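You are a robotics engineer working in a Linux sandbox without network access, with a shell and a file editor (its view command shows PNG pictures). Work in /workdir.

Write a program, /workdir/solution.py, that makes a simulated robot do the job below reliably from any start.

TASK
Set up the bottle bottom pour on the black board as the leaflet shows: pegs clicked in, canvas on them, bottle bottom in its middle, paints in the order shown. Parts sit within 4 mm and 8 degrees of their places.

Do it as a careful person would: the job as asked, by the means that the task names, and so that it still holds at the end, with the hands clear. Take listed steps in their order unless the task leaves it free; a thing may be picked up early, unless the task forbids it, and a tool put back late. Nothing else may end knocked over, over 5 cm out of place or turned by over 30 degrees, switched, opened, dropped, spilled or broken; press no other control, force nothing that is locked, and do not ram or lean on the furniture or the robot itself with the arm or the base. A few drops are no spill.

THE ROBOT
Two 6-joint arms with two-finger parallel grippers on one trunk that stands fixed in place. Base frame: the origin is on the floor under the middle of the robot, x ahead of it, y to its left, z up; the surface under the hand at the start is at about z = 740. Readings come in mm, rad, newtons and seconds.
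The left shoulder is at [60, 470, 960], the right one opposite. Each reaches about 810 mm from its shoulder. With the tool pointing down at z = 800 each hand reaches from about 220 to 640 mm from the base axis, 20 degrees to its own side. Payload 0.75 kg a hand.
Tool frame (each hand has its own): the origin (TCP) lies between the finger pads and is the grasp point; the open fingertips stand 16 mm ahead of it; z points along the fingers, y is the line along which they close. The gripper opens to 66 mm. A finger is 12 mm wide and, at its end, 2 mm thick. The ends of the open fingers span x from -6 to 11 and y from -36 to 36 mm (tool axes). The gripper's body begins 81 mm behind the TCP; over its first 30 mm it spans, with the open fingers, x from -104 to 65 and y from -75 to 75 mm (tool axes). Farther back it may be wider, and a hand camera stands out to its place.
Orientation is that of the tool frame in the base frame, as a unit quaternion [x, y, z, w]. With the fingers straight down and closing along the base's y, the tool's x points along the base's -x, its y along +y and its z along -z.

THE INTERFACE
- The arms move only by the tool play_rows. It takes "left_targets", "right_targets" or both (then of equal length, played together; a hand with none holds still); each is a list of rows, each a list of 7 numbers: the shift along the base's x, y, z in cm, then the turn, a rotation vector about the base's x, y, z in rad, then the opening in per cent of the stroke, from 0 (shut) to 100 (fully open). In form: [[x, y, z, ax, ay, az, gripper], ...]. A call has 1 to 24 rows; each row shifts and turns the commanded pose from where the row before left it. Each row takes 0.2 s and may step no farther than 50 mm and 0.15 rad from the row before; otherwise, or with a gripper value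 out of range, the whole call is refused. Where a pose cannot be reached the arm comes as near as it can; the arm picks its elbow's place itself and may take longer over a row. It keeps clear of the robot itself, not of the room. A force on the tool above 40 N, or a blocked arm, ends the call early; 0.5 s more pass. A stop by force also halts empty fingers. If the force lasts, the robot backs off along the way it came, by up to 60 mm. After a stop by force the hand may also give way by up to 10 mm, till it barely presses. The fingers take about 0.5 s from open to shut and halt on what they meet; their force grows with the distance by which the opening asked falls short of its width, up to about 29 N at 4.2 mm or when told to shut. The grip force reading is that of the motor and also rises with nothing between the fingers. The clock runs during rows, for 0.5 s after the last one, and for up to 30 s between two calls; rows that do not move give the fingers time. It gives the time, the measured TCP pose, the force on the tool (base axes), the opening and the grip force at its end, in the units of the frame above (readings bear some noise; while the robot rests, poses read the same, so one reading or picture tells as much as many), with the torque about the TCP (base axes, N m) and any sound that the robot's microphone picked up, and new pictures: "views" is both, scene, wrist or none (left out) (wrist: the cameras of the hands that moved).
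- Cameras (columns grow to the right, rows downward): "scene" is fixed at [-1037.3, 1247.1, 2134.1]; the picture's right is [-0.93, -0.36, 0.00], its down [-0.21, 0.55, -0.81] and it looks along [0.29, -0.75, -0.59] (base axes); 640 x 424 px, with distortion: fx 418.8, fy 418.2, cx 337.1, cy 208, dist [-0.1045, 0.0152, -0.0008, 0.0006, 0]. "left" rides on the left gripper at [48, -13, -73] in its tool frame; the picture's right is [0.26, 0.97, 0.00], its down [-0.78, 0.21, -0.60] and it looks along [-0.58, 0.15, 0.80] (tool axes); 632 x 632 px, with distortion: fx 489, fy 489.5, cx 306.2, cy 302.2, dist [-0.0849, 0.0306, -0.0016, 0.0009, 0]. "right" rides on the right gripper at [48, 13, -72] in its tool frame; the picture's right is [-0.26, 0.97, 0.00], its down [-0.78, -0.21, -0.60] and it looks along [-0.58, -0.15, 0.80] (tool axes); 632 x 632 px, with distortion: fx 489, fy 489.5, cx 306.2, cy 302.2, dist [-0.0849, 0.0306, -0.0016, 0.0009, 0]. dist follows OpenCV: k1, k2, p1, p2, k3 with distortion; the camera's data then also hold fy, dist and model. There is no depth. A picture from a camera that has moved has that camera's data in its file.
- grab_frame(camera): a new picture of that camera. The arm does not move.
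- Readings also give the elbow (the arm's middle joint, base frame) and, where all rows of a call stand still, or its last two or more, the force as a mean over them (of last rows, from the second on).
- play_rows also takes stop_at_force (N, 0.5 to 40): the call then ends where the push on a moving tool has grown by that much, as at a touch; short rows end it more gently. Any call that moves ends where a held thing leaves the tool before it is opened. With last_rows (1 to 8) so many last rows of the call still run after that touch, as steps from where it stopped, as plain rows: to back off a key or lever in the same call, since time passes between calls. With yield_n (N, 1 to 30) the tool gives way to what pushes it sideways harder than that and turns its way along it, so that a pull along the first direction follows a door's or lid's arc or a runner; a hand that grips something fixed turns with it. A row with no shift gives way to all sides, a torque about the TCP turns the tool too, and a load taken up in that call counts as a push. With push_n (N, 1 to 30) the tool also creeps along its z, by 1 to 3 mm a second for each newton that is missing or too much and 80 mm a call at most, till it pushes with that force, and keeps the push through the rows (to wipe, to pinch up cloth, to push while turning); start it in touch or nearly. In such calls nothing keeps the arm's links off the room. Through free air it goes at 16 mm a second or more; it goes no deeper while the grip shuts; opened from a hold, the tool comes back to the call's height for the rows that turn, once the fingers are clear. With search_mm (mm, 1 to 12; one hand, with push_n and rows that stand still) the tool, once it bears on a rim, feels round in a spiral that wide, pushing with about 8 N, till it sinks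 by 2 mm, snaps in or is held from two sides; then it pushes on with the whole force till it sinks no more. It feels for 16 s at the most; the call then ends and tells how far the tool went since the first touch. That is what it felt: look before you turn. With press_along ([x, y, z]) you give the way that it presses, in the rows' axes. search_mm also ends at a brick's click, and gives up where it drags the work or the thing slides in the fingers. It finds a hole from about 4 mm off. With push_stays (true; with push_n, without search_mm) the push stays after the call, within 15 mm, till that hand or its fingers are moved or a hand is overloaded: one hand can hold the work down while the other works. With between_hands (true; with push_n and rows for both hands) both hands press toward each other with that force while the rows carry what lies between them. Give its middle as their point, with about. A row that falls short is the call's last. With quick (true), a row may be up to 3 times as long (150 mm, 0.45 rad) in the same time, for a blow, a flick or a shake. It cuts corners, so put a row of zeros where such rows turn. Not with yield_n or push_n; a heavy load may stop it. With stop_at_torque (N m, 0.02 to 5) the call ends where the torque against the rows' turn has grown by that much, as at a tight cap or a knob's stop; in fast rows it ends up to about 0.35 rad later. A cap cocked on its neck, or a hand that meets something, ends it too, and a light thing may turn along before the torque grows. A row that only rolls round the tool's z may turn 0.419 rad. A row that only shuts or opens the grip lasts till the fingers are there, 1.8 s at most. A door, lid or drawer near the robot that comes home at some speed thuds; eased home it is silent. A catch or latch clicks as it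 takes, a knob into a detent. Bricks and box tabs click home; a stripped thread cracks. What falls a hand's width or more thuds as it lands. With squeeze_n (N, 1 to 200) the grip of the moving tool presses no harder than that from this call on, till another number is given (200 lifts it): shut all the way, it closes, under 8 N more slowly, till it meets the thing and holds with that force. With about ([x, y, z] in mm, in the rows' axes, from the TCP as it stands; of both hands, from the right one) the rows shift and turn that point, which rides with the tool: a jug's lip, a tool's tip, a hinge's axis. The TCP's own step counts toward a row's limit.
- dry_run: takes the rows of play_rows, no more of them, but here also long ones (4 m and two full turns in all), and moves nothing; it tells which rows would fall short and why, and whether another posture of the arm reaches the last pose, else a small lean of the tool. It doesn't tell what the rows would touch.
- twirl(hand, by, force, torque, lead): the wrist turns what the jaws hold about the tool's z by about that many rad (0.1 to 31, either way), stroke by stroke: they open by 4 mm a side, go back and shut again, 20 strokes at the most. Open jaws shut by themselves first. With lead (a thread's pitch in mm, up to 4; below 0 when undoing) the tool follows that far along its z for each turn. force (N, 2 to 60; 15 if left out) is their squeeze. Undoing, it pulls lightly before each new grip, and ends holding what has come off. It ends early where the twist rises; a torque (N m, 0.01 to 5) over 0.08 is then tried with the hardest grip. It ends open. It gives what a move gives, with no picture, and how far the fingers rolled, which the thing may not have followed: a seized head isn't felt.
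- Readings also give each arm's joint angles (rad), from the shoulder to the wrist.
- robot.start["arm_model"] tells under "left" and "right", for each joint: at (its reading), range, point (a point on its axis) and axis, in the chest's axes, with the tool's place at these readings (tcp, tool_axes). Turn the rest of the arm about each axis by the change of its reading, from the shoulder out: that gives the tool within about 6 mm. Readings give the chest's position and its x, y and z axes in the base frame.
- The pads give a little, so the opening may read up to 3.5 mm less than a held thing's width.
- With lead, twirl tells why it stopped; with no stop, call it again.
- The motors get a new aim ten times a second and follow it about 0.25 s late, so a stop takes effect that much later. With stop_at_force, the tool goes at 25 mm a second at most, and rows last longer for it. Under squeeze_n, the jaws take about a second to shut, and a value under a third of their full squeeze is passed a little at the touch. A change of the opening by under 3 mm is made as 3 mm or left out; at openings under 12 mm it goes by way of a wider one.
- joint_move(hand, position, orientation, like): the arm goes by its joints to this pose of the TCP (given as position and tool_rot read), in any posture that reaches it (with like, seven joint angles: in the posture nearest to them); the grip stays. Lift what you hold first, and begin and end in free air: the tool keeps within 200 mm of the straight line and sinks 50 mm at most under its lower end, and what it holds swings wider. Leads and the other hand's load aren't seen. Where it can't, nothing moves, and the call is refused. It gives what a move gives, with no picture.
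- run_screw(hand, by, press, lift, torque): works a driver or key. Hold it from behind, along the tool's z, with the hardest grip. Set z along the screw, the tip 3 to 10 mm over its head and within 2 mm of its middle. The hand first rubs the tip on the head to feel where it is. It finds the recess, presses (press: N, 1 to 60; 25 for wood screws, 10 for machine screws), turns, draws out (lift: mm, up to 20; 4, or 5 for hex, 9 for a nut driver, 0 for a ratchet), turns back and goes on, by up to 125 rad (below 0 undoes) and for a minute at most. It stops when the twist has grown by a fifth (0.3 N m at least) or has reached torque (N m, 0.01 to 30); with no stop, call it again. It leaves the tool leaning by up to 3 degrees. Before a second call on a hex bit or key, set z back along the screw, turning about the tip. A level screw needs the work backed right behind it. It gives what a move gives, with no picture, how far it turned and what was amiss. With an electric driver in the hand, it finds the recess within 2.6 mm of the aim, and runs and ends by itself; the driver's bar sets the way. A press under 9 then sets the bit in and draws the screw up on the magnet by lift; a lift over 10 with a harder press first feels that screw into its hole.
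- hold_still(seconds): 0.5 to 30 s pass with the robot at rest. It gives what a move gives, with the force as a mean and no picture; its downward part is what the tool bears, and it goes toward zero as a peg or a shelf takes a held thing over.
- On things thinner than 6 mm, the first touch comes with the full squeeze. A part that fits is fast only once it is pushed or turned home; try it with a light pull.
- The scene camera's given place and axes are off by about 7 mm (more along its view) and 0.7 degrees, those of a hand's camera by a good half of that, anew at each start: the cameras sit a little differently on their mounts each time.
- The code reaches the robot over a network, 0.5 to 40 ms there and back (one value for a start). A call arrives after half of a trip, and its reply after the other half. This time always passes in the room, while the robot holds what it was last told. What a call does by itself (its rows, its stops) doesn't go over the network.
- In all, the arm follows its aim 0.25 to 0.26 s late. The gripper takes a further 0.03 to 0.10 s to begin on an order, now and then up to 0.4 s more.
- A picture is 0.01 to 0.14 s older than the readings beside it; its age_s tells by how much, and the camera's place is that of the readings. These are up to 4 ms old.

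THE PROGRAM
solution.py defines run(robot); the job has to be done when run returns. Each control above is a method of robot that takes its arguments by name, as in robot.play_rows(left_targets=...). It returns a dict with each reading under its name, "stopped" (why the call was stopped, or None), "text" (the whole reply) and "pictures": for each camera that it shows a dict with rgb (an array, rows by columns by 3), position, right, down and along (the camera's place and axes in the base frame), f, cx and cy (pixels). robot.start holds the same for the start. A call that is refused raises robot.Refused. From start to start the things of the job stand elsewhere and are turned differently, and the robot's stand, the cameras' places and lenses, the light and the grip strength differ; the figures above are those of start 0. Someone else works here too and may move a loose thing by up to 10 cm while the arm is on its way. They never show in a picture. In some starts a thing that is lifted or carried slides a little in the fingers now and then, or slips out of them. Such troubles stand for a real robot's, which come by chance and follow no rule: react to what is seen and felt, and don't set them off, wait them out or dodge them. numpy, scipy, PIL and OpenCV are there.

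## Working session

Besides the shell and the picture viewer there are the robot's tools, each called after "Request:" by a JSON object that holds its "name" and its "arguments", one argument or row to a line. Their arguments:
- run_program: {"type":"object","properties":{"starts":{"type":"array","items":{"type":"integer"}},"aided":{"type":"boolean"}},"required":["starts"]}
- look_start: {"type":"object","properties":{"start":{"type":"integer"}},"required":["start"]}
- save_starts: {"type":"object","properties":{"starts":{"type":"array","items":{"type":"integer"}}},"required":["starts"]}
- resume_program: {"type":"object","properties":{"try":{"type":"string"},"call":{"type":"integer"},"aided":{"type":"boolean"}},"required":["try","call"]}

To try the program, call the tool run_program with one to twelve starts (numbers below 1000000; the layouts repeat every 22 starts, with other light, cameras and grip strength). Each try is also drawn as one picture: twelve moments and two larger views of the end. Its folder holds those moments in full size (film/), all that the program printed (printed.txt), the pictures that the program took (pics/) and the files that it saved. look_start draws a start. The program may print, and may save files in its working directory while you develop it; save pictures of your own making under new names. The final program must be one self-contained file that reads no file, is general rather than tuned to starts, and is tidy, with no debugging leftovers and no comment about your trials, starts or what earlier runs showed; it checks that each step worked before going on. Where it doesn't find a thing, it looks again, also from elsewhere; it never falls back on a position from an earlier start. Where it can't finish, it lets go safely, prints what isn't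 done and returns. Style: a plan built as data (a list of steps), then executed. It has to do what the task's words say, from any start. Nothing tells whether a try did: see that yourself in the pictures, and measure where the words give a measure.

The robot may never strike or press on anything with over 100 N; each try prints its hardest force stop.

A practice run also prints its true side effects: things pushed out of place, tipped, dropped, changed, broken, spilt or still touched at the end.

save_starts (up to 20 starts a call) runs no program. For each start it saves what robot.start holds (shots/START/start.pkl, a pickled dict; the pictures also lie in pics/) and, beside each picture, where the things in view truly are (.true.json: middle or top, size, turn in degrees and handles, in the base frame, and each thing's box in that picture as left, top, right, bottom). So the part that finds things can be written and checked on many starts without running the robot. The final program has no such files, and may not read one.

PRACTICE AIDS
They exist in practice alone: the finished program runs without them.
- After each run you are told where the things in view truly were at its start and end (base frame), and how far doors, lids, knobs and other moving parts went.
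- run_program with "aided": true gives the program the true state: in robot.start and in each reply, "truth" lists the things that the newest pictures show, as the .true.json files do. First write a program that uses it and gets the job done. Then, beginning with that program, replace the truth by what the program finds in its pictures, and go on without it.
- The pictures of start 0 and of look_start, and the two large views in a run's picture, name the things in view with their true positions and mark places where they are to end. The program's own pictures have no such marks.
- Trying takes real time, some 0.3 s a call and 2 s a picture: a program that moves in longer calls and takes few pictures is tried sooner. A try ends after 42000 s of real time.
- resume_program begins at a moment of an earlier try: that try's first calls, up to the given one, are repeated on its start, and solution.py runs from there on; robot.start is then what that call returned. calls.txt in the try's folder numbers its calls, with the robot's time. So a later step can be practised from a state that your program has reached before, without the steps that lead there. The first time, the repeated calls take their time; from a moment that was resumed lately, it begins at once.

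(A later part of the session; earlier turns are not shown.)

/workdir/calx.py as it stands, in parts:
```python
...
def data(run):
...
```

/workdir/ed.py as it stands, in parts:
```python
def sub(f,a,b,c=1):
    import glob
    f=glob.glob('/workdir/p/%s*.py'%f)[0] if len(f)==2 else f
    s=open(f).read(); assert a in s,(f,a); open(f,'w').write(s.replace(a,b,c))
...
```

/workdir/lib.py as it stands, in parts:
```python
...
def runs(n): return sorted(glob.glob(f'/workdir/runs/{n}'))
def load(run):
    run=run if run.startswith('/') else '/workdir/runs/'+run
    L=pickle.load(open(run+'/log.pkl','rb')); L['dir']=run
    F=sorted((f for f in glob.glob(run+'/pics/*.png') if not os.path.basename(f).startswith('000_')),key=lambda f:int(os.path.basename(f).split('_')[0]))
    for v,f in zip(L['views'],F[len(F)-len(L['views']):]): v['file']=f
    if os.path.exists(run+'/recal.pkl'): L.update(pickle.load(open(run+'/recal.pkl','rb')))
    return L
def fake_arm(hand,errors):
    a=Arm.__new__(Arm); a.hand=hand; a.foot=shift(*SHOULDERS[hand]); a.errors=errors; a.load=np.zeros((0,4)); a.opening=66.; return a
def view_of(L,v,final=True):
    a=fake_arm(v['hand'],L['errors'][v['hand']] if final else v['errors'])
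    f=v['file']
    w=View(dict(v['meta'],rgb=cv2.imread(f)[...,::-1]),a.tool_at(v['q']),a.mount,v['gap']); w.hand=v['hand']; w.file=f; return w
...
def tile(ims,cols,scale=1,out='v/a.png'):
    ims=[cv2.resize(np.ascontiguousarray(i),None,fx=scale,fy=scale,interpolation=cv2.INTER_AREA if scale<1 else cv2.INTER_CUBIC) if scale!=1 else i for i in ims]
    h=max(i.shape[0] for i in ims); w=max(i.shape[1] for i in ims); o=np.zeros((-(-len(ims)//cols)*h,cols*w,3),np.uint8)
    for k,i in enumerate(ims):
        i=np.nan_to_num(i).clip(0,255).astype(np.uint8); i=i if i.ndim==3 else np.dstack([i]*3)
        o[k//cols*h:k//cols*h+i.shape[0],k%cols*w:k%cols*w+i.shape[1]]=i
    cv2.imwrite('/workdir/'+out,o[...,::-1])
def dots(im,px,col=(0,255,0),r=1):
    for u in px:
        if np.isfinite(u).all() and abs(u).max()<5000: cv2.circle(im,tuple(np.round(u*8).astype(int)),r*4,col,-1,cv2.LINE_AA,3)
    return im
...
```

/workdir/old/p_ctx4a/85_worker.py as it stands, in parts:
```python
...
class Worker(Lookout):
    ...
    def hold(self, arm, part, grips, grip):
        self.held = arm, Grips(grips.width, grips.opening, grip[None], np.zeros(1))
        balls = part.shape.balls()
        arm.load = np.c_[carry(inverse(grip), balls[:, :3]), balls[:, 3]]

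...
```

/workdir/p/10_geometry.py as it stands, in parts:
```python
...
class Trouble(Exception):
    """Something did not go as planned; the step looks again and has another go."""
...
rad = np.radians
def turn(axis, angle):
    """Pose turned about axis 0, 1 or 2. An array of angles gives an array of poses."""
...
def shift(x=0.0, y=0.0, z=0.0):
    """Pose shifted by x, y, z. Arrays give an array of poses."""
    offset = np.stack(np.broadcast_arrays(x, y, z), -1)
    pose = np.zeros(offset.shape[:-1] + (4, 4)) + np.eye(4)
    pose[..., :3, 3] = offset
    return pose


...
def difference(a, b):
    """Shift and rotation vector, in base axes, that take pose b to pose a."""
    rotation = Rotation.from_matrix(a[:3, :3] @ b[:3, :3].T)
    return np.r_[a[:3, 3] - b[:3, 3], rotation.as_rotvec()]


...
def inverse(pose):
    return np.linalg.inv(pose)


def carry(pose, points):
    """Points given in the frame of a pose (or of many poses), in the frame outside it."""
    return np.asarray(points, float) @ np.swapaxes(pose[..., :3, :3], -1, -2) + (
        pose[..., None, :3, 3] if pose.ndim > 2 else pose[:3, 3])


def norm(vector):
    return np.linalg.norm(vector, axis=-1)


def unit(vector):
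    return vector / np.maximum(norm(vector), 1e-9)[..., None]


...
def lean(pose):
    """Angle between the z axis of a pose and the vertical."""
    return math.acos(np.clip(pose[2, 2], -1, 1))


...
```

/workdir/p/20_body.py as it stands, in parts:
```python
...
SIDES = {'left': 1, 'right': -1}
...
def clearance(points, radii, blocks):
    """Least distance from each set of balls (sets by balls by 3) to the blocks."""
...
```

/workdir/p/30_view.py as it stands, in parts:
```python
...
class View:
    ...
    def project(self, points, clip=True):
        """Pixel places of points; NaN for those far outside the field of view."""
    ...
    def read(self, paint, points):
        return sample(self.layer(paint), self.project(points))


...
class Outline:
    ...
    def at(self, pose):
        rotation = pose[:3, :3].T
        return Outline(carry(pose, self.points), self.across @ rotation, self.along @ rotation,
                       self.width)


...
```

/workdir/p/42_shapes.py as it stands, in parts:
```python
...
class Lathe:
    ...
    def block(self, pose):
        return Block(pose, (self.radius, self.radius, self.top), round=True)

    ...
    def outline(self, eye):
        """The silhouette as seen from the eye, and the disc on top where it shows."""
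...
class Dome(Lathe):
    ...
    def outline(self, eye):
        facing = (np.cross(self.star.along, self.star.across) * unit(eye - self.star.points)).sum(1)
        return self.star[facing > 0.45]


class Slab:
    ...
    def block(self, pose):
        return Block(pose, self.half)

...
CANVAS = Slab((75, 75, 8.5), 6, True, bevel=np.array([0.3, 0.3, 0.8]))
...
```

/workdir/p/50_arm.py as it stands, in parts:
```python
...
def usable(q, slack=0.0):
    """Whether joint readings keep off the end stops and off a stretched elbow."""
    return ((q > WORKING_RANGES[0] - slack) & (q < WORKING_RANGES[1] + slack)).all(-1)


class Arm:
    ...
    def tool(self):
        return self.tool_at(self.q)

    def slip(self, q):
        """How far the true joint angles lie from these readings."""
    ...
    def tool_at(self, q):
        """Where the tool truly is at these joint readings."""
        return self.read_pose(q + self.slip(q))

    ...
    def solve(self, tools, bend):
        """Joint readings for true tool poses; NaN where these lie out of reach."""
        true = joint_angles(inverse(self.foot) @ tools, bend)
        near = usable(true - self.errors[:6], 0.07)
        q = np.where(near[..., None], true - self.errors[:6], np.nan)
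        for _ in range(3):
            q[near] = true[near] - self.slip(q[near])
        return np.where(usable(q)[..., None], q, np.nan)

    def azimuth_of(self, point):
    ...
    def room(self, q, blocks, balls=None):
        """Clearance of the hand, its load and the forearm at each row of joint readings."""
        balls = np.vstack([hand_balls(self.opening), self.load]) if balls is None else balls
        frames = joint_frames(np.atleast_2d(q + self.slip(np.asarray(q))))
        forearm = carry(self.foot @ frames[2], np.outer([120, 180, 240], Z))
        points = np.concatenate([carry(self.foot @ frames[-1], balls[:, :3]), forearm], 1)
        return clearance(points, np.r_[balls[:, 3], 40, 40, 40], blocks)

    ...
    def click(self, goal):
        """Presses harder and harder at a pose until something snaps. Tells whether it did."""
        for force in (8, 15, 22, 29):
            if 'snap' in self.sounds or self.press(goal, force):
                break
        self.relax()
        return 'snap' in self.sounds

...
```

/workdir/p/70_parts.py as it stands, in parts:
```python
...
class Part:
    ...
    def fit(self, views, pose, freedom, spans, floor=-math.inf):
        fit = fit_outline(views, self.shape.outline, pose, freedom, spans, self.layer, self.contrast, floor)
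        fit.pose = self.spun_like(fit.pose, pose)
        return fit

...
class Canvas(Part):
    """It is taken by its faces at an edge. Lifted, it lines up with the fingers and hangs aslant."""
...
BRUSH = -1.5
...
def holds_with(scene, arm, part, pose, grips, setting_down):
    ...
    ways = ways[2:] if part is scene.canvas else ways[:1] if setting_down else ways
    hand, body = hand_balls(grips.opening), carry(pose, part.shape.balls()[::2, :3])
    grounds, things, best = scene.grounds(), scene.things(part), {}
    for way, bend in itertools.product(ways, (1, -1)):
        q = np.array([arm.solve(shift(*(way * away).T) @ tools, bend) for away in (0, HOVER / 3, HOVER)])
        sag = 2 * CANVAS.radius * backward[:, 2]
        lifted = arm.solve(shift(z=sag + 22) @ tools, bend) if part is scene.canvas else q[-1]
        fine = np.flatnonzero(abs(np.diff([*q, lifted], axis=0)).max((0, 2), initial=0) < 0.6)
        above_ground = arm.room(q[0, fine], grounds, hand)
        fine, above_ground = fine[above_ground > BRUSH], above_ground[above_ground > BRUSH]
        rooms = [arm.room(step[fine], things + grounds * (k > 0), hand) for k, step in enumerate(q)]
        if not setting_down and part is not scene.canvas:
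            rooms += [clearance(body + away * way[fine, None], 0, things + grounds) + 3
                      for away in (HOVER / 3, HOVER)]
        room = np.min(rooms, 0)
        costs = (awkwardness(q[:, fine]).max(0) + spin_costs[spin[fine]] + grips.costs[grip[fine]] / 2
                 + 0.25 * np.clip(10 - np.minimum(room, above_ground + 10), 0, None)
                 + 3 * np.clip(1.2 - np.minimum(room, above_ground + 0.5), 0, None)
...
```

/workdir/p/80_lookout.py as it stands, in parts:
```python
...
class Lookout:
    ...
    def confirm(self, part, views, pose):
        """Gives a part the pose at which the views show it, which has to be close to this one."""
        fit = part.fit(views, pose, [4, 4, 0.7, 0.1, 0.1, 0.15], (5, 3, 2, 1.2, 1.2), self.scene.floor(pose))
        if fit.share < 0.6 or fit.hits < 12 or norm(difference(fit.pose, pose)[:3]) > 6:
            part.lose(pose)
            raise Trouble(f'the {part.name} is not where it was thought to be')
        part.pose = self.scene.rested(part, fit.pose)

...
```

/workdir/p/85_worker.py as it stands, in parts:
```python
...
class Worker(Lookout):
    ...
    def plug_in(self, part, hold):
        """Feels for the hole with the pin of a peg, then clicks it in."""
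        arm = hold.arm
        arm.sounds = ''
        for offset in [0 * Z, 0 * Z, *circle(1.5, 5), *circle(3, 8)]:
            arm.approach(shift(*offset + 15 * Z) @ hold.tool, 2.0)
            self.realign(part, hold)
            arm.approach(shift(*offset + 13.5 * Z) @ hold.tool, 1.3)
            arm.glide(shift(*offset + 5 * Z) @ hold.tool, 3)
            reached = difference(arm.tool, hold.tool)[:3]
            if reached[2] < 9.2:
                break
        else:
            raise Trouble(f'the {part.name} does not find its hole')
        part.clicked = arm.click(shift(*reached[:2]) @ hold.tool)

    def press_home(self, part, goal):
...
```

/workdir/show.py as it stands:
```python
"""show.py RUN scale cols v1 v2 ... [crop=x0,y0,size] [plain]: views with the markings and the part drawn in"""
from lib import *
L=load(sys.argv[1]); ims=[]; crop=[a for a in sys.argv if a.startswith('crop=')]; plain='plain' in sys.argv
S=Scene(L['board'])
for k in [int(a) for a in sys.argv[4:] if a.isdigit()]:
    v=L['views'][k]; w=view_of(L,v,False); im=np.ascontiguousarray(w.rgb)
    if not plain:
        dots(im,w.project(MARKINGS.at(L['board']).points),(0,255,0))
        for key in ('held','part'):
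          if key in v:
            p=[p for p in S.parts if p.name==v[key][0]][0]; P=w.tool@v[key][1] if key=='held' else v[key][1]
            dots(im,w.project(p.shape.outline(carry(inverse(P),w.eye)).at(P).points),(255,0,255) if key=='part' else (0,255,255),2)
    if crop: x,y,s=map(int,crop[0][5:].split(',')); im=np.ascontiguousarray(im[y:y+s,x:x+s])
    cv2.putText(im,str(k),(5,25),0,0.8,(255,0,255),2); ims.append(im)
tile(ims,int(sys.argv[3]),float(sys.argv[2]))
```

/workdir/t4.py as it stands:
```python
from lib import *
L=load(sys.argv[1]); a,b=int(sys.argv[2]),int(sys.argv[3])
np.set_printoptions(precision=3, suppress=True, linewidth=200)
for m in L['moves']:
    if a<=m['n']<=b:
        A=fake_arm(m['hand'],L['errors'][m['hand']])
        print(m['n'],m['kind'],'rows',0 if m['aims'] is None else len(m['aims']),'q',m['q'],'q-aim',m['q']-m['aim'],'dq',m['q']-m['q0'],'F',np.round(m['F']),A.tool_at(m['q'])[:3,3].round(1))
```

View /workdir/v/a.png

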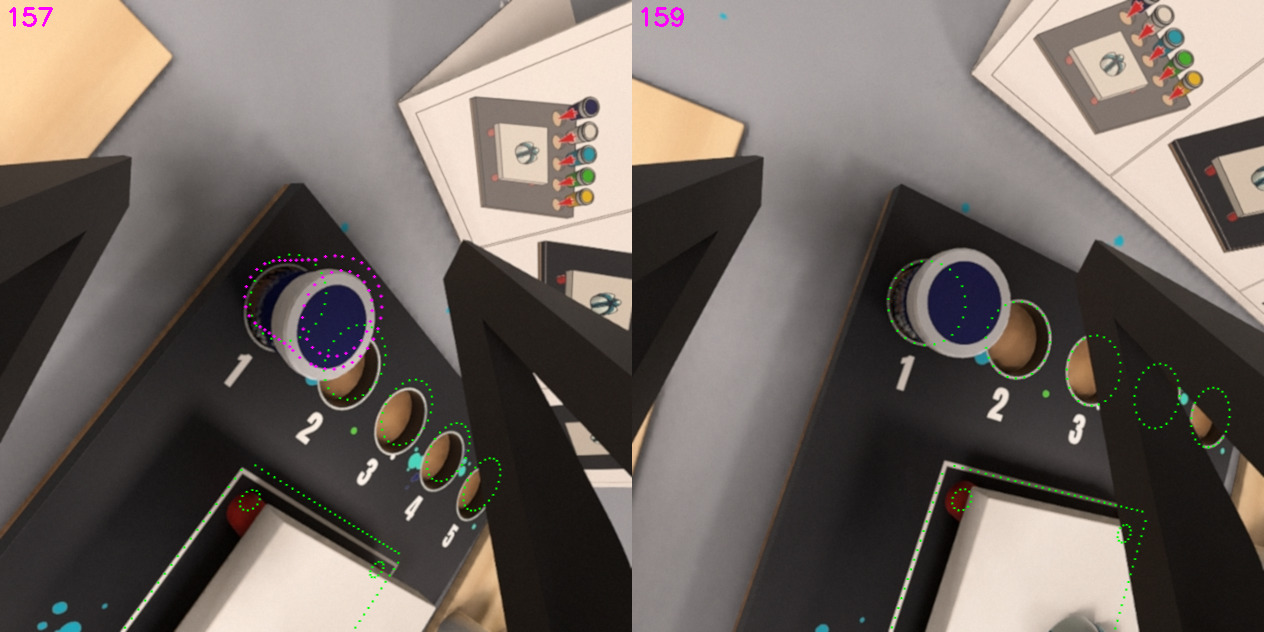

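```bash
cd /workdir && cat ed.py && python - <<'EOF'
from ed import *
sub('50','''        near = usable(true - self.errors[:6], 0.07)
        q = np.where(near[..., None], true - self.errors[:6], np.nan)
        for _ in range(3):
            q[near] = true[near] - self.slip(q[near])
        return np.where(usable(q)[..., None], q, np.nan)
''','''        q = true - self.errors[:6]
        unsure = np.array(usable(q, 0.07))
        q[~unsure] = np.nan
        for _ in range(7):
            before, q[unsure] = q[unsure], true[unsure] - self.slip(q[unsure])
            unsure[unsure] = abs(q[unsure] - before).max(-1) > 0.002
        return np.where((usable(q) & ~unsure)[..., None], q, np.nan)
''')
EOF
cat > t11.py <<'EOF'
from lib import *
import re
np.set_printoptions(precision=1)
R=[]
for r in runs('035_*')+runs('032_*'):
    L=load(r); M=L['moves']; A={h:fake_arm(h,L['errors'][h]) for h in SIDES}; D=open(r+'/dev.txt').read().split('\n')
    bad=[]
    for m in M:
        if m['kind']=='play' and m['aims'] is not None and len(m['aims']):
            a=A[m['hand']]; q=a.solve(a.tool_at(m['q']),np.sign(m['q'][4]+a.errors[4]))
            if not abs(q-m['q']).max()<0.01: bad.append((m['n'],m['q'][[1,2,4]].round(2).tolist()))
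    print(r[-2:],len(bad),bad[:6])
    for i,d in enumerate(D):
        g=re.match(r'  #(\d+) press 8 \[(.*?)\]',d)
        if g and 'in hand' in D[i-1]+D[i-2]:
            m=[m for m in M if m['n']==int(g[1])][0]; a=A[m['hand']]; z=float(g[2].split()[2])
            R.append((z+a.tool_at(m['q0'])[2,3]-a.tool_at(m['q'])[2,3],z,any('snap' in x for x in D[i-1:i+5])))
R=np.array(sorted(R)); print(R[R[:,2]>0,0]); print(R[R[:,2]==0])
EOF
python t11.py
```

```text
def sub(f,a,b,c=1):
    import glob
    f=glob.glob('/workdir/p/%s*.py'%f)[0] if len(f)==2 else f
    s=open(f).read(); assert a in s,(f,a); open(f,'w').write(s.replace(a,b,c))
def cut(f,a,b,new):
    import glob
    f=glob.glob('/workdir/p/%s*.py'%f)[0] if len(f)==2 else f
    s=open(f).read(); i=s.index(a); j=s.index(b,i+1) if b else len(s); open(f,'w').write(s[:i]+new+s[j:])
49 0 []
50 0 []
51 0 []
52 0 []
53 0 []
54 0 []
55 0 []
56 0 []
57 0 []
58 0 []
59 0 []
60 0 []
45 0 []
46 0 []
47 0 []
48 0 []
[6.7 6.8 7.  7.2 7.2 7.4 7.4 7.4 7.4 7.5 7.5 7.5 7.5 7.5 7.5 7.5 7.6 7.6 7.7 7.7 7.7 7.7 7.7 7.8 7.8 7.8 7.8 8.  8.  8.  8.  8.1 8.3 8.3 8.3 8.4 8.4 8.4 8.4 8.5 8.5 8.5 8.6 8.7 8.7 8.7 8.8 8.8 8.8
 8.9 8.9 9.2]
[[ 5.2 -5.3  0. ]
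 [ 6.   2.8  0. ]
 [ 8.   3.5  0. ]
 [ 8.   2.4  0. ]
 [ 8.2  6.9  0. ]
 [ 8.3  4.8  0. ]
 [ 9.1  9.5  0. ]]
```

```bash
cd /workdir && python - <<'EOF'
from ed import *
sub('85','''            reached = difference(arm.tool, hold.tool)[:3]
            if reached[2] < 9.2:
                break
        else:
            raise Trouble(f'the {part.name} does not find its hole')
        part.clicked = arm.click(shift(*reached[:2]) @ hold.tool)
''','''            reached = difference(arm.tool, hold.tool)[:3]
            part.clicked = reached[2] < 9.2 and arm.click(shift(*reached[:2]) @ hold.tool)
            if part.clicked or difference(arm.tool, hold.tool)[2] < 8.3:
                return
        raise Trouble(f'the {part.name} does not find its hole')
''')
sub('70','''        above_ground = arm.room(q[0, fine], grounds, hand)
''','''        beside = [clearance(carry(tools[fine], hand[:, :3]) + away * way[fine, None], hand[:, 3],
                            [part.shape.block(pose)]) for away in (0, 8, 16, 28)]
        fine = fine[np.min(beside, 0) > np.minimum(beside[0], 1) + BRUSH]
        above_ground = arm.room(q[0, fine], grounds, hand)
''')
sub('80','''        if fit.share < 0.6 or fit.hits < 12 or norm(difference(fit.pose, pose)[:3]) > 6:
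''','''        astray = norm(difference(fit.pose, pose)[:3]) > 5.5 + part.shape.radius / 15
        if fit.share < 0.6 or fit.hits < 12 or astray:
''')
EOF
for s in 50 51 53 60; do echo "--- $s"; grep -B5 -A4 -E '^!!.*(no way|did not arrive|straight|slid|slipped)' runs/035_start$s/dev.txt | cut -c1-200; done
```

```text
--- 50
  v94 confirm  [1.3 2.0 0.1 | -0.3 0.4 -0.3] 66/68
  v95 confirm  [2.3 1.5 0.4 | 0.3 0.0 -0.9] 60/65
  v96 confirm  [1.3 -0.4 0.0 | 0.1 0.1 -0.2] 60/65
  #520 shut gap 21.8
  v97 in hand [-30.8 -0.3 3.2 | -1.0 -40.8 -2.0] 38/49 (slid 57/66) gap 16.3
!! there is no way to bring the canvas to its place
  v99 located [556.7 341.  787.1] lean 0
 plan canvas left g17 tilt 68 cost 3.1 -> left g17 tilt 64 cost 2.5 GOAL
  v100 confirm  [2.9 2.3 0.4 | -0.3 0.6 -1.1] 89/94
  v101 confirm  [-3.7 -2.1 -0.3 | -0.0 -0.1 1.0] 115/132
--- 51
  v92 board [3.1 -0.2 0.0 | 0.0 0.0 0.0] 51/77
  #492 press 8 [0.1 0.2 4.5] F[-4.  8. 19.]
  #493 press 15 [0.2 0.2 4. ] F[-3.  7. 24.]
   #494 None heard: snap
  #494 press 22 [-0.2  0.6  0.1] F[-2.  7. 26.]
!! the left arm did not arrive
  v94 located [357.8 -51.8 768.2] lean 1
miss [1. 0.]
== checkpoint peg 3 call 509
 plan peg 4 left g19 tilt 25 cost 2.1 -> left g19 tilt 65 cost 0.4 GOAL
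--
  v181 confirm  [-1.5 0.9 -1.3 | -0.0 0.5 -0.5] 39/39
  v182 confirm  [-0.3 -0.2 -1.2 | -0.0 2.4 -0.3] 29/42
  #1018 shut gap 41.4
  v183 in hand [4.9 -0.6 -1.1 | 0.0 15.5 0.1] 8/32 (slid 23/32) gap 41.4
  v184 in hand [-0.1 -0.4 8.3 | -0.2 -14.9 -0.2] 20/30 (slid 29/34) gap 41.4
!! the yellow paint has slid in the fingers
  v185 in hand [-0.1 -0.1 0.2 | -0.1 -0.1 -0.1] 28/33 (slid 28/35) gap 41.4
 plan yellow paint held -> right g42 tilt 37 cost 0.4 [ 460. -288.  769.]
#1029 REFUSED joint_move it found no way there; nothing moved
#1031 REFUSED joint_move it found no way there; nothing moved
--- 53
  v152 confirm  [-0.3 0.4 -1.8 | 0.0 -0.7 -0.6] 48/51
  v153 confirm  [-0.1 -0.2 -2.3 | 0.1 1.9 0.4] 49/53
  #795 shut gap 41.0
  v154 in hand [-1.5 0.2 3.6 | 0.5 -2.2 -1.8] 30/47 (slid 40/46) gap 41.0
   #798 stopped (right hand): the held thing left the tool; the commanded pose is now the measured one stopped (right hand): the held thing left the tool; the commanded pose is now the measured one
!! the right arm did not arrive
!! the navy paint has slipped from the fingers
  v156 located [ 687.  -320.3  766.2] lean 1
 plan navy paint right g47 tilt 30 cost 0.1 -> right g47 tilt 30 cost 0.1 [340. 108. 787.]
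  v157 confirm  [-0.9 -0.2 -0.2 | -0.6 1.6 0.0] 55/56
  v158 confirm  [-0.4 0.2 -0.2 | 0.2 -0.4 -0.0] 61/65
--- 60
  v105 in hand [0.0 0.4 0.0 | -0.3 -0.4 0.1] 37/42 (slid 37/38) gap 16.3
  #573 shut gap 16.8
  v106 lying [0.5 0.6 0.5 | 0.0 0.4 6.9] 57/61
  v107 lying [3.7 1.7 0.3 | 0.0 0.5 2.6] 56/63
  v108 lying [3.3 1.5 0.2 | 0.0 0.5 2.6] 58/64
!! the left arm has no straight way
  v109 in hand [1.5 -1.0 5.2 | 0.5 6.9 -1.9] 33/47 (slid 48/53) gap 16.8
 plan canvas held -> left g17 tilt 65 cost 3.1 GOAL
  v110 in hand [-0.0 -0.3 0.0 | 0.2 0.0 -0.1] 49/53 (slid 49/53) gap 16.8
  #598 shut gap 16.8
--
  #675 approach err [0.5 0.9 1.3 | -0.2 -0.2 0.4]
  v120 confirm  [3.3 0.3 0.3 | 0.2 0.0 0.3] 67/67
  #677 shut gap 25.9
  v121 in hand [0.0 2.0 0.5 | 0.2 0.2 0.1] 45/58 (slid 49/57) gap 16.3
  v122 in hand [9.4 0.1 0.0 | -0.0 0.5 0.1] 40/52 (slid 49/52) gap 16.3
!! the canvas has slid in the fingers
  v123 in hand [0.2 -0.0 -0.1 | 0.0 -0.1 -0.0] 49/50 (slid 45/45) gap 16.3
 plan canvas held -> right g17 tilt 60 cost 2.8 GOAL
  v124 in hand [0.2 0.0 -0.1 | 0.0 -0.1 -0.0] 46/47 (slid 43/44) gap 16.3
  #696 shut gap 16.8
--
  v133 confirm  [-0.1 0.0 -0.1 | 0.0 -0.4 0.1] 36/47
  v134 confirm  [0.0 -0.2 -0.1 | -1.7 -0.5 -0.4] 30/46
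  #771 shut gap 54.2
  v135 in hand [-0.3 0.2 -0.0 | 0.1 -0.2 0.4] 29/46 (slid 31/46) gap 54.2
   #775 stopped (right hand): the held thing left the tool; the commanded pose is now the measured one heard: thud|stopped (right hand): the held thing left the tool; the commanded pose is now the mea
!! the right arm did not arrive
!! the bottle bottom has slipped from the fingers
  v137 located [ 476.2 -142.6  815.9] lean 0
 plan bottle bottom right g57 tilt 10 cost 1.4 -> right g57 tilt 10 cost 1.4 GOAL
  v138 confirm  [0.4 -0.0 -0.0 | 0.5 -1.1 -0.3] 43/49
  v139 confirm  [-0.1 -0.2 -0.1 | -0.6 -0.9 0.2] 34/48
```

```bash
cd /workdir && grep -l 'left the tool' runs/*/dev.txt; grep -c 'slipped' runs/0[23]*/dev.txt | grep -v ':0'; python t4.py 035_start51 494 500; python show.py 035_start50 0.6 4 96 97 98 99; ls runs | wc -l; ls runs/035_start60; cat runs/035_start60/printed.txt
```

```text
runs/035_start53/dev.txt
runs/035_start59/dev.txt
runs/035_start60/dev.txt
runs/035_start53/dev.txt:1
runs/035_start59/dev.txt:1
runs/035_start60/dev.txt:1
494 play rows 8 q [-1.112  0.824  1.754 -0.466 -0.559  0.302] q-aim [ 0.004 -0.054 -0.013  0.015 -0.028  0.002] dq [ 0.001  0.008 -0.002  0.009  0.001 -0.001] F [-2.  7. 26.] [351.9 -44.9 780.5]
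496 play rows 0 q [-1.113  0.824  1.753 -0.469 -0.56   0.304] q-aim [-0.002  0.023  0.003 -0.004  0.004  0.003] dq [-0. -0.  0.  0. -0. -0.] F [ 1. -3. -0.] [351.5 -45.  780.2]
497 play rows 0 q [-1.113  0.824  1.753 -0.469 -0.559  0.304] q-aim [-0.002  0.023  0.003 -0.004  0.004  0.003] dq [-0. -0. -0. -0.  0.  0.] F [ 0. -1. -1.] [351.5 -45.1 780.3]
498 play rows 9 q [-1.11   0.713  1.786 -0.522 -0.484  0.375] q-aim [ 0.001  0.05  -0.008  0.009 -0.001 -0.006] dq [ 0.003 -0.111  0.033 -0.052  0.075  0.071] F [  5. -11. -10.] [352.2 -44.6 820.5]
499 play rows 0 q [-1.111  0.713  1.786 -0.519 -0.488  0.372] q-aim [ 0.001  0.049 -0.007  0.012 -0.004 -0.009] dq [-0.    -0.001  0.     0.003 -0.003 -0.003] F [ 0. -0. -0.] [352.1 -45.  821.4]
500 swing rows 6 q [-1.041  0.595  1.795 -0.823 -0.24  -0.97 ] q-aim [-0.005  0.046 -0.004 -0.011 -0.005  0.011] dq [ 0.069 -0.118  0.009 -0.304  0.248 -1.342] F [  6. -11.  -7.] [373.3 -14.8 840.4]
72
calls.txt
dev.txt
film
film.png
log.pkl
pics
printed.txt
solution.py
state_bottle_bottom.pkl
state_canvas.pkl
state_green_paint.pkl
state_navy_paint.pkl
state_peg_1.pkl
state_peg_2.pkl
state_peg_3.pkl
state_peg_4.pkl
state_ready.pkl
state_turquoise_paint.pkl
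state_white_paint.pkl
state_yellow_paint.pkl
The pour is set up.
```

View /workdir/v/a.png

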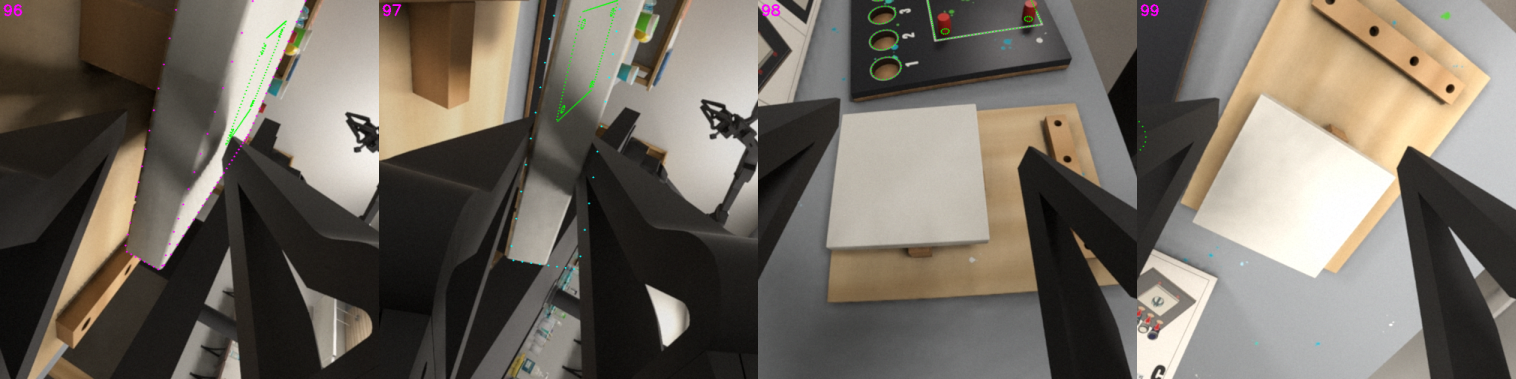

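```bash
cd /workdir && cat > t12.py <<'EOF'
from lib import *
np.set_printoptions(precision=1)
def board_fix(L):
    B=[t for v in L['views'] for t in v['truth'] or [] if 'black' in t['name']][-1]
    return L['board']@inverse(shift(B['centre'][0],B['centre'][1],761)@turn(2,rad(B['yaw'])))
for r in runs('035_*')+runs('032_*'):
    L=load(r); A=board_fix(L)
    for k,v in enumerate(L['views']):
        if 'held' in v and v['held'][0]=='canvas':
            a=fake_arm(v['hand'],v['errors']); T=a.tool_at(v['q']); P=T@v['held'][1]
            t=[t for t in v['truth'] if t['name']=='small blank canvas']
            if t: t=t[0]; c=carry(A,t['centre']); print(r[-2:],k,'est in tool',v['held'][1][:3,3],'true',carry(inverse(T),c),'err',carry(inverse(T),c)-v['held'][1][:3,3],'tilt %.0f %d'%(np.degrees(lean(P)),t['tilt']),'cam up' if T[2,0]>0.1 else 'cam dn' if T[2,0]<-0.1 else '', v['q'][5].round(1))
EOF
python t12.py; grep -n '#50[0-4]' runs/035_start51/dev.txt; python - <<'EOF'
from lib import *
L=load('035_start51')
for n,k,r,i,t in L['log']:
    if 500<=i<=503: print(i,n,k,r['stopped'],r['left_joint angles'],r['left_position'],r['text'][-300:])
EOF
```

```text
49 117 est in tool [37.5 -1.2 67.6] true [29.7  3.2 73.3] err [-7.8  4.4  5.7] tilt 23 21  -2.3
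49 118 est in tool [37.1  0.1 67.7] true [32.3  3.  74. ] err [-4.8  2.9  6.3] tilt 29 28  0.2
50 97 est in tool [ 5.8 -0.7 71.1] true [26.2  2.5 74.1] err [20.5  3.2  3.1] tilt 24 23  -2.4
50 103 est in tool [-25.    0.8  66.7] true [-30.3   1.6  68.4] err [-5.3  0.8  1.6] tilt 21 21  -2.6
50 104 est in tool [-25.1   0.5  67.1] true [-29.2   1.8  68.9] err [-4.1  1.3  1.8] tilt 25 24  0.6
51 107 est in tool [37.6 -0.5 66.9] true [28.6  2.  72.6] err [-9.   2.5  5.7] tilt 22 21  -2.4
51 108 est in tool [37.7 -0.4 66.8] true [27.9  0.8 72. ] err [-9.8  1.2  5.2] tilt 26 26  0.8
52 115 est in tool [37.8 -0.7 67.6] true [30.2  1.4 71.3] err [-7.7  2.1  3.8] tilt 25 23  -2.4
52 116 est in tool [38.2 -1.2 67.5] true [30.7  1.2 71.5] err [-7.5  2.4  4. ] tilt 26 25  0.7
53 113 est in tool [32.9  0.1 71.4] true [28.9  1.3 71.1] err [-4.   1.2 -0.3] tilt 23 21  -2.3
53 114 est in tool [32.5 -1.1 71.5] true [25.3 -0.7 76.4] err [-7.2  0.4  4.9] tilt 27 26  0.9
53 137 est in tool [ 9.5 -1.9 64.8] true [ 7.1 -2.  68.3] err [-2.4 -0.1  3.5] tilt 25 25  -2.4
53 138 est in tool [ 9.2 -2.  64. ] true [ 7.5 -1.2 67.7] err [-1.7  0.7  3.7] tilt 24 24  -2.4
54 101 est in tool [38.6 -0.3 67.4] true [30.9  1.6 71.9] err [-7.7  1.9  4.5] tilt 22 21  -2.3
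54 102 est in tool [38.8 -0.2 67.2] true [30.2  1.6 71.7] err [-8.6  1.8  4.5] tilt 24 24  0.8
55 80 est in tool [42.2 -1.8 65.9] true [41.5 -0.8 65.5] err [-0.7  1.1 -0.4] tilt 21 21  0.8
55 81 est in tool [42.2 -1.5 65.8] true [42.3 -0.8 65.2] err [ 0.1  0.7 -0.7] tilt 25 25  -2.4
56 90 est in tool [48.2 -1.7 60.4] true [42.7 -1.5 66.4] err [-5.5  0.2  6. ] tilt 21 21  0.8
56 91 est in tool [47.9 -1.8 60.7] true [42.2 -0.9 66.9] err [-5.8  0.9  6.1] tilt 23 23  -2.4
57 102 est in tool [38.1  0.4 65.9] true [28.8  1.6 71.1] err [-9.3  1.3  5.3] tilt 22 21  -2.3
57 103 est in tool [37.8  0.  66.2] true [28.8  1.3 70.6] err [-9.   1.3  4.4] tilt 24 24  0.8
58 115 est in tool [33.6 -2.2 69.5] true [27.3  2.1 72.1] err [-6.3  4.3  2.6] tilt 24 21  -2.2
58 116 est in tool [32.9 -2.2 68.7] true [26.5  1.7 73.7] err [-6.5  3.8  5. ] tilt 26 24  0.9
59 96 est in tool [36.7  0.3 67.1] true [27.2  2.5 70.6] err [-9.5  2.2  3.5] tilt 24 23  -2.5
59 97 est in tool [36.  -1.  67.5] true [26.6  0.8 73.3] err [-9.4  1.8  5.9] tilt 25 25  0.6
60 104 est in tool [32.4 -0.3 72.2] true [33.   1.2 70.7] err [ 0.6  1.5 -1.5] tilt 23 21  -2.3
60 105 est in tool [32.4  0.1 72.2] true [34.6  1.5 70.5] err [ 2.2  1.4 -1.7] tilt 26 24  0.1
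60 109 est in tool [33.9 -0.9 77.4] true [36.3 -0.1 76.3] err [ 2.4  0.8 -1.1] tilt 27 27  0.1
60 110 est in tool [33.8 -1.1 77.4] true [35.5 -0.8 77. ] err [ 1.7  0.4 -0.4] tilt 27 26  0.1
60 121 est in tool [-0.4  0.5 70.1] true [ 1.3  1.4 76.6] err [1.7 0.9 6.6] tilt 30 30  -2.6
60 122 est in tool [ 8.9  0.6 70.1] true [ 2.1  1.1 77. ] err [-6.8  0.5  6.9] tilt 30 30  -2.6
60 123 est in tool [ 9.1  0.6 70. ] true [ 2.   0.6 76.4] err [-7.1 -0.   6.4] tilt 30 30  -2.6
60 124 est in tool [ 9.4  0.6 69.9] true [ 2.1  1.1 76.1] err [-7.3  0.5  6.2] tilt 30 30  -2.6
47 143 est in tool [45.9 -1.  61.1] true [39.3 -2.1 65.4] err [-6.6 -1.1  4.3] tilt 20 20  0.7
47 144 est in tool [45.9 -0.9 61. ] true [42.3 -0.6 64.5] err [-3.6  0.3  3.5] tilt 24 24  -2.6
48 121 est in tool [33.4  0.4 70.3] true [30.8  1.4 72.4] err [-2.6  1.   2.2] tilt 24 24  -2.2
48 122 est in tool [33.5  0.6 70.7] true [30.1  1.3 71.6] err [-3.4  0.7  0.9] tilt 24 23  0.8
500 joint_move {'hand': 'left', 'position': [385.78133705920794, -13.887390277785585, 860.6782208645426], 'like': [1.0360384559621865, 0.5489804669249603, 0.0, 1.7993219999134697, 0.8119228055972174, -0.234679221176457, 0.9816654563640829], 'orientation': [-0.3577113573983736, 0.8100401500228839, -0.4402397962175077, 0.14854784402839386]} None [1.042, 0.597, 0.0, 1.794, 0.822, -0.239, 0.97] [382.2, -11.7, 835.9] , -0.7]
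right_wrist_torque: [0.02, -0.02, -0.01]
right_finger_gap: 66.1
right_grip_force: 0.1
right_joint angles: [0.023, -0.494, 0.0, 2.227, -0.044, 1.079, 0.028]
right_elbow: [-30.2, -472.0, 1251.9]
chest position: [-0.0, -0.0, 960.0]
chest axes: [[1.0, 0.0, 0.0], [0.0, 1.0, 0.0], [0.0, 0.0, 1.0]]
501 joint_move {'hand': 'left', 'position': [382.66520534826793, -1.4130593255782742, 898.7923144158613], 'like': [0.9651514951366933, 0.4271586150016264, 0.0, 1.8082144095901778, 1.1019103221698126, 0.01738780819293534, 2.3299898575885316], 'orientation': [0.8488583642688744, -0.30141050237786926, 0.34734225543974584, 0.26066174259588226]} None [0.969, 0.471, 0.0, 1.806, 1.299, 0.012, 2.126] [380.4, 0.1, 875.3] 0.0, -0.4]
right_wrist_torque: [0.0, -0.03, 0.04]
right_finger_gap: 66.1
right_grip_force: 0.1
right_joint angles: [0.023, -0.494, 0.0, 2.227, -0.044, 1.079, 0.03]
right_elbow: [-30.2, -472.0, 1251.9]
chest position: [-0.0, -0.0, 960.0]
chest axes: [[1.0, 0.0, 0.0], [0.0, 1.0, 0.0], [0.0, 0.0, 1.0]]
502 play_rows {'left_targets': [[0.0, 0.0, 0.0, 0.0, 0.0, 0.0, 100.0], [0.0, 0.0, 0.0, 0.0, 0.0, 0.0, 100.0], [0.0, 0.0, 0.0, 0.0, 0.0, 0.0, 100.0]]} None [0.969, 0.471, 0.0, 1.806, 1.304, 0.012, 2.126] [380.3, 0.3, 875.3] ap: 66.1
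right_grip_force: 0.0
right_joint angles: [0.023, -0.494, 0.0, 2.227, -0.044, 1.079, 0.03]
right_elbow: [-30.2, -472.0, 1251.9]
left joints allow a turn about the tool's z of: [6.283, -2.269]
chest position: [-0.0, -0.0, 960.0]
chest axes: [[1.0, 0.0, 0.0], [0.0, 1.0, 0.0], [0.0, 0.0, 1.0]]
503 joint_move {'hand': 'left', 'position': [383.13671845714265, 1.514395960056163, 909.0910711040966], 'like': [0.9575598407794731, 0.40104491927619224, 0.0, 1.8204452229478802, 1.3315799949527523, 0.027649432464446018, 2.0854530031275322], 'orientation': [0.843714360164548, -0.3057868445854018, 0.35287057694364565, 0.264807175239058]} None [0.958, 0.445, 0.0, 1.815, 1.286, 0.031, 2.135] [381.5, 2.6, 885.9] 3, -0.3]
right_wrist_torque: [-0.01, -0.01, 0.01]
right_finger_gap: 66.1
right_grip_force: 0.0
right_joint angles: [0.023, -0.494, 0.0, 2.227, -0.044, 1.079, 0.03]
right_elbow: [-30.2, -472.0, 1251.9]
chest position: [-0.0, -0.0, 960.0]
chest axes: [[1.0, 0.0, 0.0], [0.0, 1.0, 0.0], [0.0, 0.0, 1.0]]
```

```bash
cd /workdir && for r in runs/035_* runs/032_*; do echo "${r: -2}: $(awk '/checkpoint peg 4/,/checkpoint canvas/' $r/dev.txt | grep -E 'lying|confirm.* [0-9]+/[12][0-9][0-9]|^!!' | sed -E 's/ +v[0-9]+ //; s/lying \[(\S+) (\S+) \S+ \| \S+ \S+ (\S+)\] \S+/(\1 \2 \3)/; s/confirm +\[(\S+) (\S+) \S+ \| \S+ \S+ (\S+)\] \S+/=>[\1 \2 \3]/; s/!!.*/!!/' | tr '\n' ' ')"; done | cut -c1-330
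```

```text
49: (-4.9 -7.9 -0.0) (-1.9 -2.0 -1.8) (-1.5 -1.8 -1.4) (-2.2 -1.4 -1.3) (-1.8 -1.2 -0.9) =>[-1.8 -0.2 -1.1] 
50: !! =>[-3.7 -2.1 1.0] =>[0.4 -0.3 -0.2] (-1.8 -4.4 0.1) (-1.4 -1.3 -0.4) (0.5 -0.0 -0.4) =>[0.9 -0.3 -0.3] 
51: (-7.2 -8.6 1.8) (-2.3 -2.0 -0.9) (-1.9 -1.7 -1.4) (-1.4 -1.0 -1.3) (-0.9 -0.3 -1.1) =>[-1.1 -0.4 -1.8] 
52: (-6.3 -7.0 0.8) (0.0 -1.4 -1.4) (-0.5 -1.3 -0.9) (-1.2 -1.0 -0.2) (-0.1 -0.2 0.6) =>[-0.0 1.1 -0.2] 
53: (-6.0 -7.7 -3.2) (-4.5 -2.8 -3.9) (-3.2 -2.3 -3.6) (-3.5 -2.9 -3.2) (-3.5 -2.8 -3.5) =>[-3.0 -2.6 -3.7] !! !! !! !! (3.2 -7.4 -1.8) (0.2 -1.1 0.4) =>[0.2 -0.6 0.4] 
54: (-7.9 -7.7 0.2) (-0.8 -1.0 -1.3) (-1.2 -1.0 -0.6) (-1.2 -0.7 -0.5) (-0.7 -0.6 -0.6) =>[-0.8 -0.1 -0.9] 
55: (4.2 -3.3 -4.2) (-0.1 -1.2 -0.6) (0.9 -0.3 -0.9) =>[0.9 -0.4 -0.4] 
56: (8.0 -7.4 -0.6) (1.7 -0.8 0.6) (1.7 -0.6 0.3) (1.7 -0.6 0.4) (0.4 -0.5 0.1) =>[0.8 -0.4 0.7] 
57: !! (-6.6 -7.3 1.5) (-1.7 -2.2 -1.1) (-1.2 -0.4 -0.5) (-0.3 -0.6 -0.4) =>[-0.9 -1.0 -0.9] 
58: (-4.5 -7.5 -4.4) (-2.7 -1.6 -1.4) (-1.4 -1.6 -1.5) (-2.0 -2.1 -1.6) (-2.0 -1.3 -2.2) =>[-1.4 -1.4 -2.1] 
59: (-8.0 -7.9 -1.9) (-2.2 -1.7 -1.0) (-2.5 -1.8 -0.7) (-1.7 -0.6 -0.6) (-1.9 -1.2 -0.7) =>[0.9 0.6 -0.5] 
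60: (0.5 0.6 6.9) (3.7 1.7 2.6) (3.3 1.5 2.6) !! (-2.9 -4.8 0.3) (-1.3 -0.9 -1.0) (-1.0 -2.1 -1.1) (-0.5 -1.3 -1.2) (-0.0 -0.5 -0.4) =>[1.9 1.5 -1.6] !! (8.9 -9.9 -0.6) (3.8 -3.1 -2.7) (0.7 -1.5 -2.8) (0.8 -1.7 -2.4) (1.4 -1.0 -3.2) =>[-1.1 -0.5 -1.8] 
45: 
46: 
47: (6.7 -6.7 -1.2) (0.7 -0.4 0.2) =>[0.1 -0.4 0.7] 
48: (-1.2 -4.2 -1.0) (0.9 -0.9 -0.4) (-0.3 -1.0 0.0) =>[-0.4 -0.1 -0.6] 
```

```bash
cd /workdir && cat > t13.py <<'EOF'
from lib import *
np.set_printoptions(precision=1)
ims=[]
for r in runs('035_*'):
    L=load(r); B=[t for v in L['views'] for t in v['truth'] or [] if 'black' in t['name']][-1]
    A=L['board']@inverse(shift(B['centre'][0],B['centre'][1],761)@turn(2,rad(B['yaw'])))
    S=pickle.load(open(r+'/state_peg_4.pkl','rb')); P0=S['poses'][4]; o=r[-2:]; n=0
    for k,v in enumerate(L['views']):
        if 'part' in v and v['part'][0]=='canvas' and v['gap']<40 and n<3:
            n+=1; w=view_of(L,v,False); t=[t for t in v['truth'] if t['name']=='small blank canvas'][0]; c=carry(A,t['centre'])
            ax=np.array([unit(w.tool[:3,0]*[1,1,0]),unit(w.tool[:3,2]*[1,1,0]),Z])
            if n==1: o+=' roll %.1f survey %s'%(v['q'][5],ax@(P0[:3,3]-c))
            o+=' %s'%(ax@(v['part'][1][:3,3]-c))
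            if r.endswith('53'):
                im=np.ascontiguousarray(w.rgb); 
                for P,col in ((P0,(0,255,0)),(v['part'][1],(255,0,255))): dots(im,w.project(CANVAS.outline(carry(inverse(P),w.eye)).at(P).points),col,3)
                ims.append(im)
    print(o)
tile(ims,3,0.8)
EOF
python t13.py
```

```text
49 roll -2.1 survey [ 1.9 -3.   0.7] [ 3.9 -5.   0.6] [ 5.5 -6.2  1. ] [ 7.2 -5.9  1.1]
50 roll -2.3 survey [ 3.7 -0.7  0.4] [ 5.  -2.7  0.5] [ 7.3 -4.3  0.9] [ 8.5 -4.   0.9]
51 roll -2.3 survey [1.2 0.6 0.4] [ 3.3 -2.4  0.8] [ 5.4 -3.6  1.1] [ 6.6 -3.   1.2]
52 roll -2.2 survey [1.1 0.6 0.1] [ 2.2 -0.1  0.8] [ 4.2 -1.8  1.5] [ 5.8 -2.1  1.1]
53 roll -2.2 survey [3.8 0.3 0.4] [ 5.5 -2.4  0.7] [ 7.3 -3.2  0.8] [ 9.4 -3.2  1. ]
54 roll -2.1 survey [ 2.  -1.1  0.4] [ 4.  -4.1  0.7] [ 5.3 -4.3  1.1] [ 7.9 -4.6  1.1]
55 roll 0.8 survey [-1.7 -0.   0.7] [-1.9  0.3  0.9] [-3.3  1.9  0.3] [-1.5  1.4  0.1]
56 roll 0.9 survey [-2.7  0.5  0.3] [-4.5  1.8  0.5] [-3.5  1.3  0.2] [-2.5  2.1 -0.3]
57 roll -2.2 survey [ 2.5 -0.1  0.2] [-1.   1.5  0.1] [ 4.3 -2.3  0.3] [ 0.8 -0.4  0.3]
58 roll -2.1 survey [ 4.7 -0.2  0.7] [ 8.  -4.6  0.5] [ 8.1 -4.1  0.9] [10.4 -4.3  0.7]
59 roll -2.4 survey [ 4.6 -0.4  0.6] [ 6.4 -3.3  0.4] [ 7.7 -3.5  0.5] [ 8.5 -2.8  0.9]
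60 roll -2.2 survey [-0.5  0.3  1. ] [ 1.4 -2.2  1.2] [ 2.7 -3.3  1.6] [ 4.9 -3.4  1.6]
```

View /workdir/v/a.png

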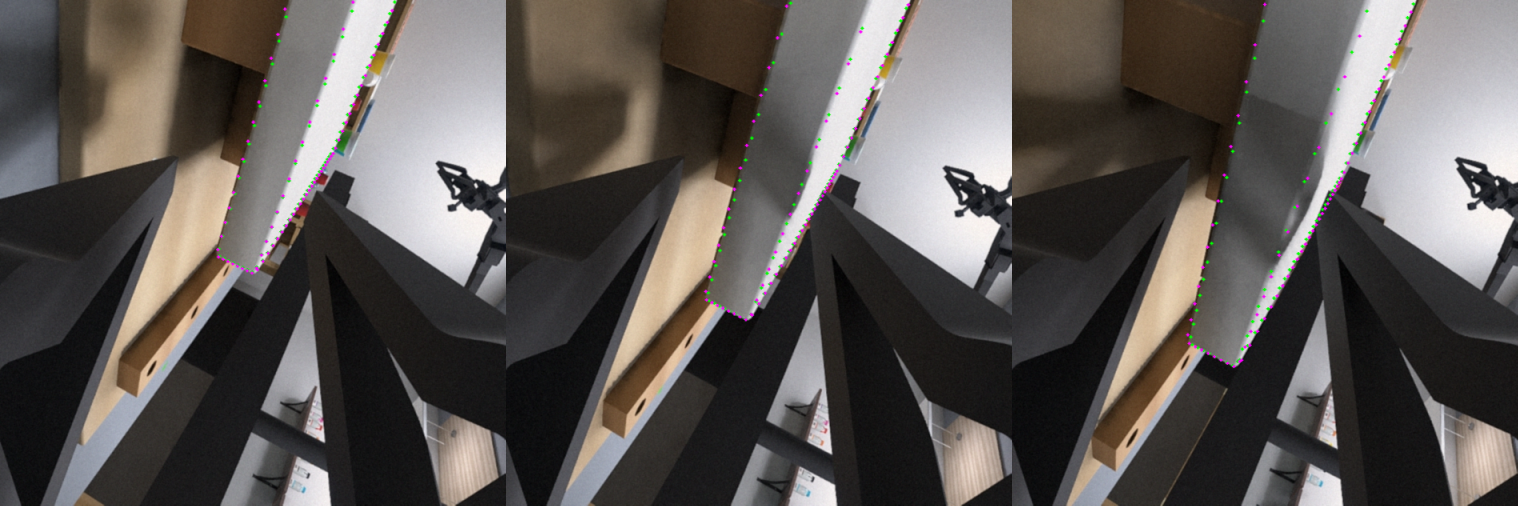

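```bash
cd /workdir && cat > t13.py <<'EOF'
from lib import *
np.set_printoptions(precision=1)
C=Canvas('c'); data=[]
for r in runs('035_*'):
    L=load(r); S=pickle.load(open(r+'/state_peg_4.pkl','rb')); P0=S['poses'][4]
    V=[view_of(L,v,False) for v in L['views'] if 'part' in v and v['part'][0]=='canvas' and v['gap']<40][:3]
    if not r.endswith('57'): data.append((r[-2:],P0,V))
for fr in ([4,4,0.7,0.1,0.1,0.15],[4,4,0.5,0.02,0.02,0.1],[1,1,0.7,0.01,0.01,0.01],[0.3,0.3,0.7,0.01,0.01,0.003],[0.1,0.1,0.7,0.01,0.01,0.001]):
    E=[]
    for r,P0,V in data:
        P=P0; sh=[]
        for w in V: f=C.fit([w],P,fr,(5,3,2,1.2,1.2)); P=f.pose; sh.append(f.share)
        ax=np.array([unit(w.tool[:3,0]*[1,1,0]),unit(w.tool[:3,2]*[1,1,0]),Z]); E.append([*ax@(P-P0)[:3,3],np.degrees(difference(P,P0)[5]),min(sh)*10])
    E=np.array(E); print(fr,'mean',E.mean(0),'sd',E.std(0),'minshare',E[:,4].min())
EOF
python t13.py
```

```text
[4, 4, 0.7, 0.1, 0.1, 0.15] mean [ 4.3 -2.4  0.4 -1.   8.8] sd [2.  1.8 0.5 1.6 0.7] minshare 7.11864406779661
[4, 4, 0.5, 0.02, 0.02, 0.1] mean [ 4.2 -2.4  0.4 -1.2  8.8] sd [2.  1.7 0.4 1.2 0.6] minshare 7.166666666666667
[1, 1, 0.7, 0.01, 0.01, 0.01] mean [ 1.5 -1.1  0.2 -0.4  8.4] sd [0.9 0.7 0.3 0.3 0.6] minshare 7.0
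[0.3, 0.3, 0.7, 0.01, 0.01, 0.003] mean [ 0.1 -0.1  0.  -0.   8.2] sd [0.2 0.2 0.3 0.1 0.5] minshare 7.0
[0.1, 0.1, 0.7, 0.01, 0.01, 0.001] mean [-0.  -0.   0.  -0.   8.1] sd [0.1 0.1 0.3 0.  0.4] minshare 7.288135593220338
```

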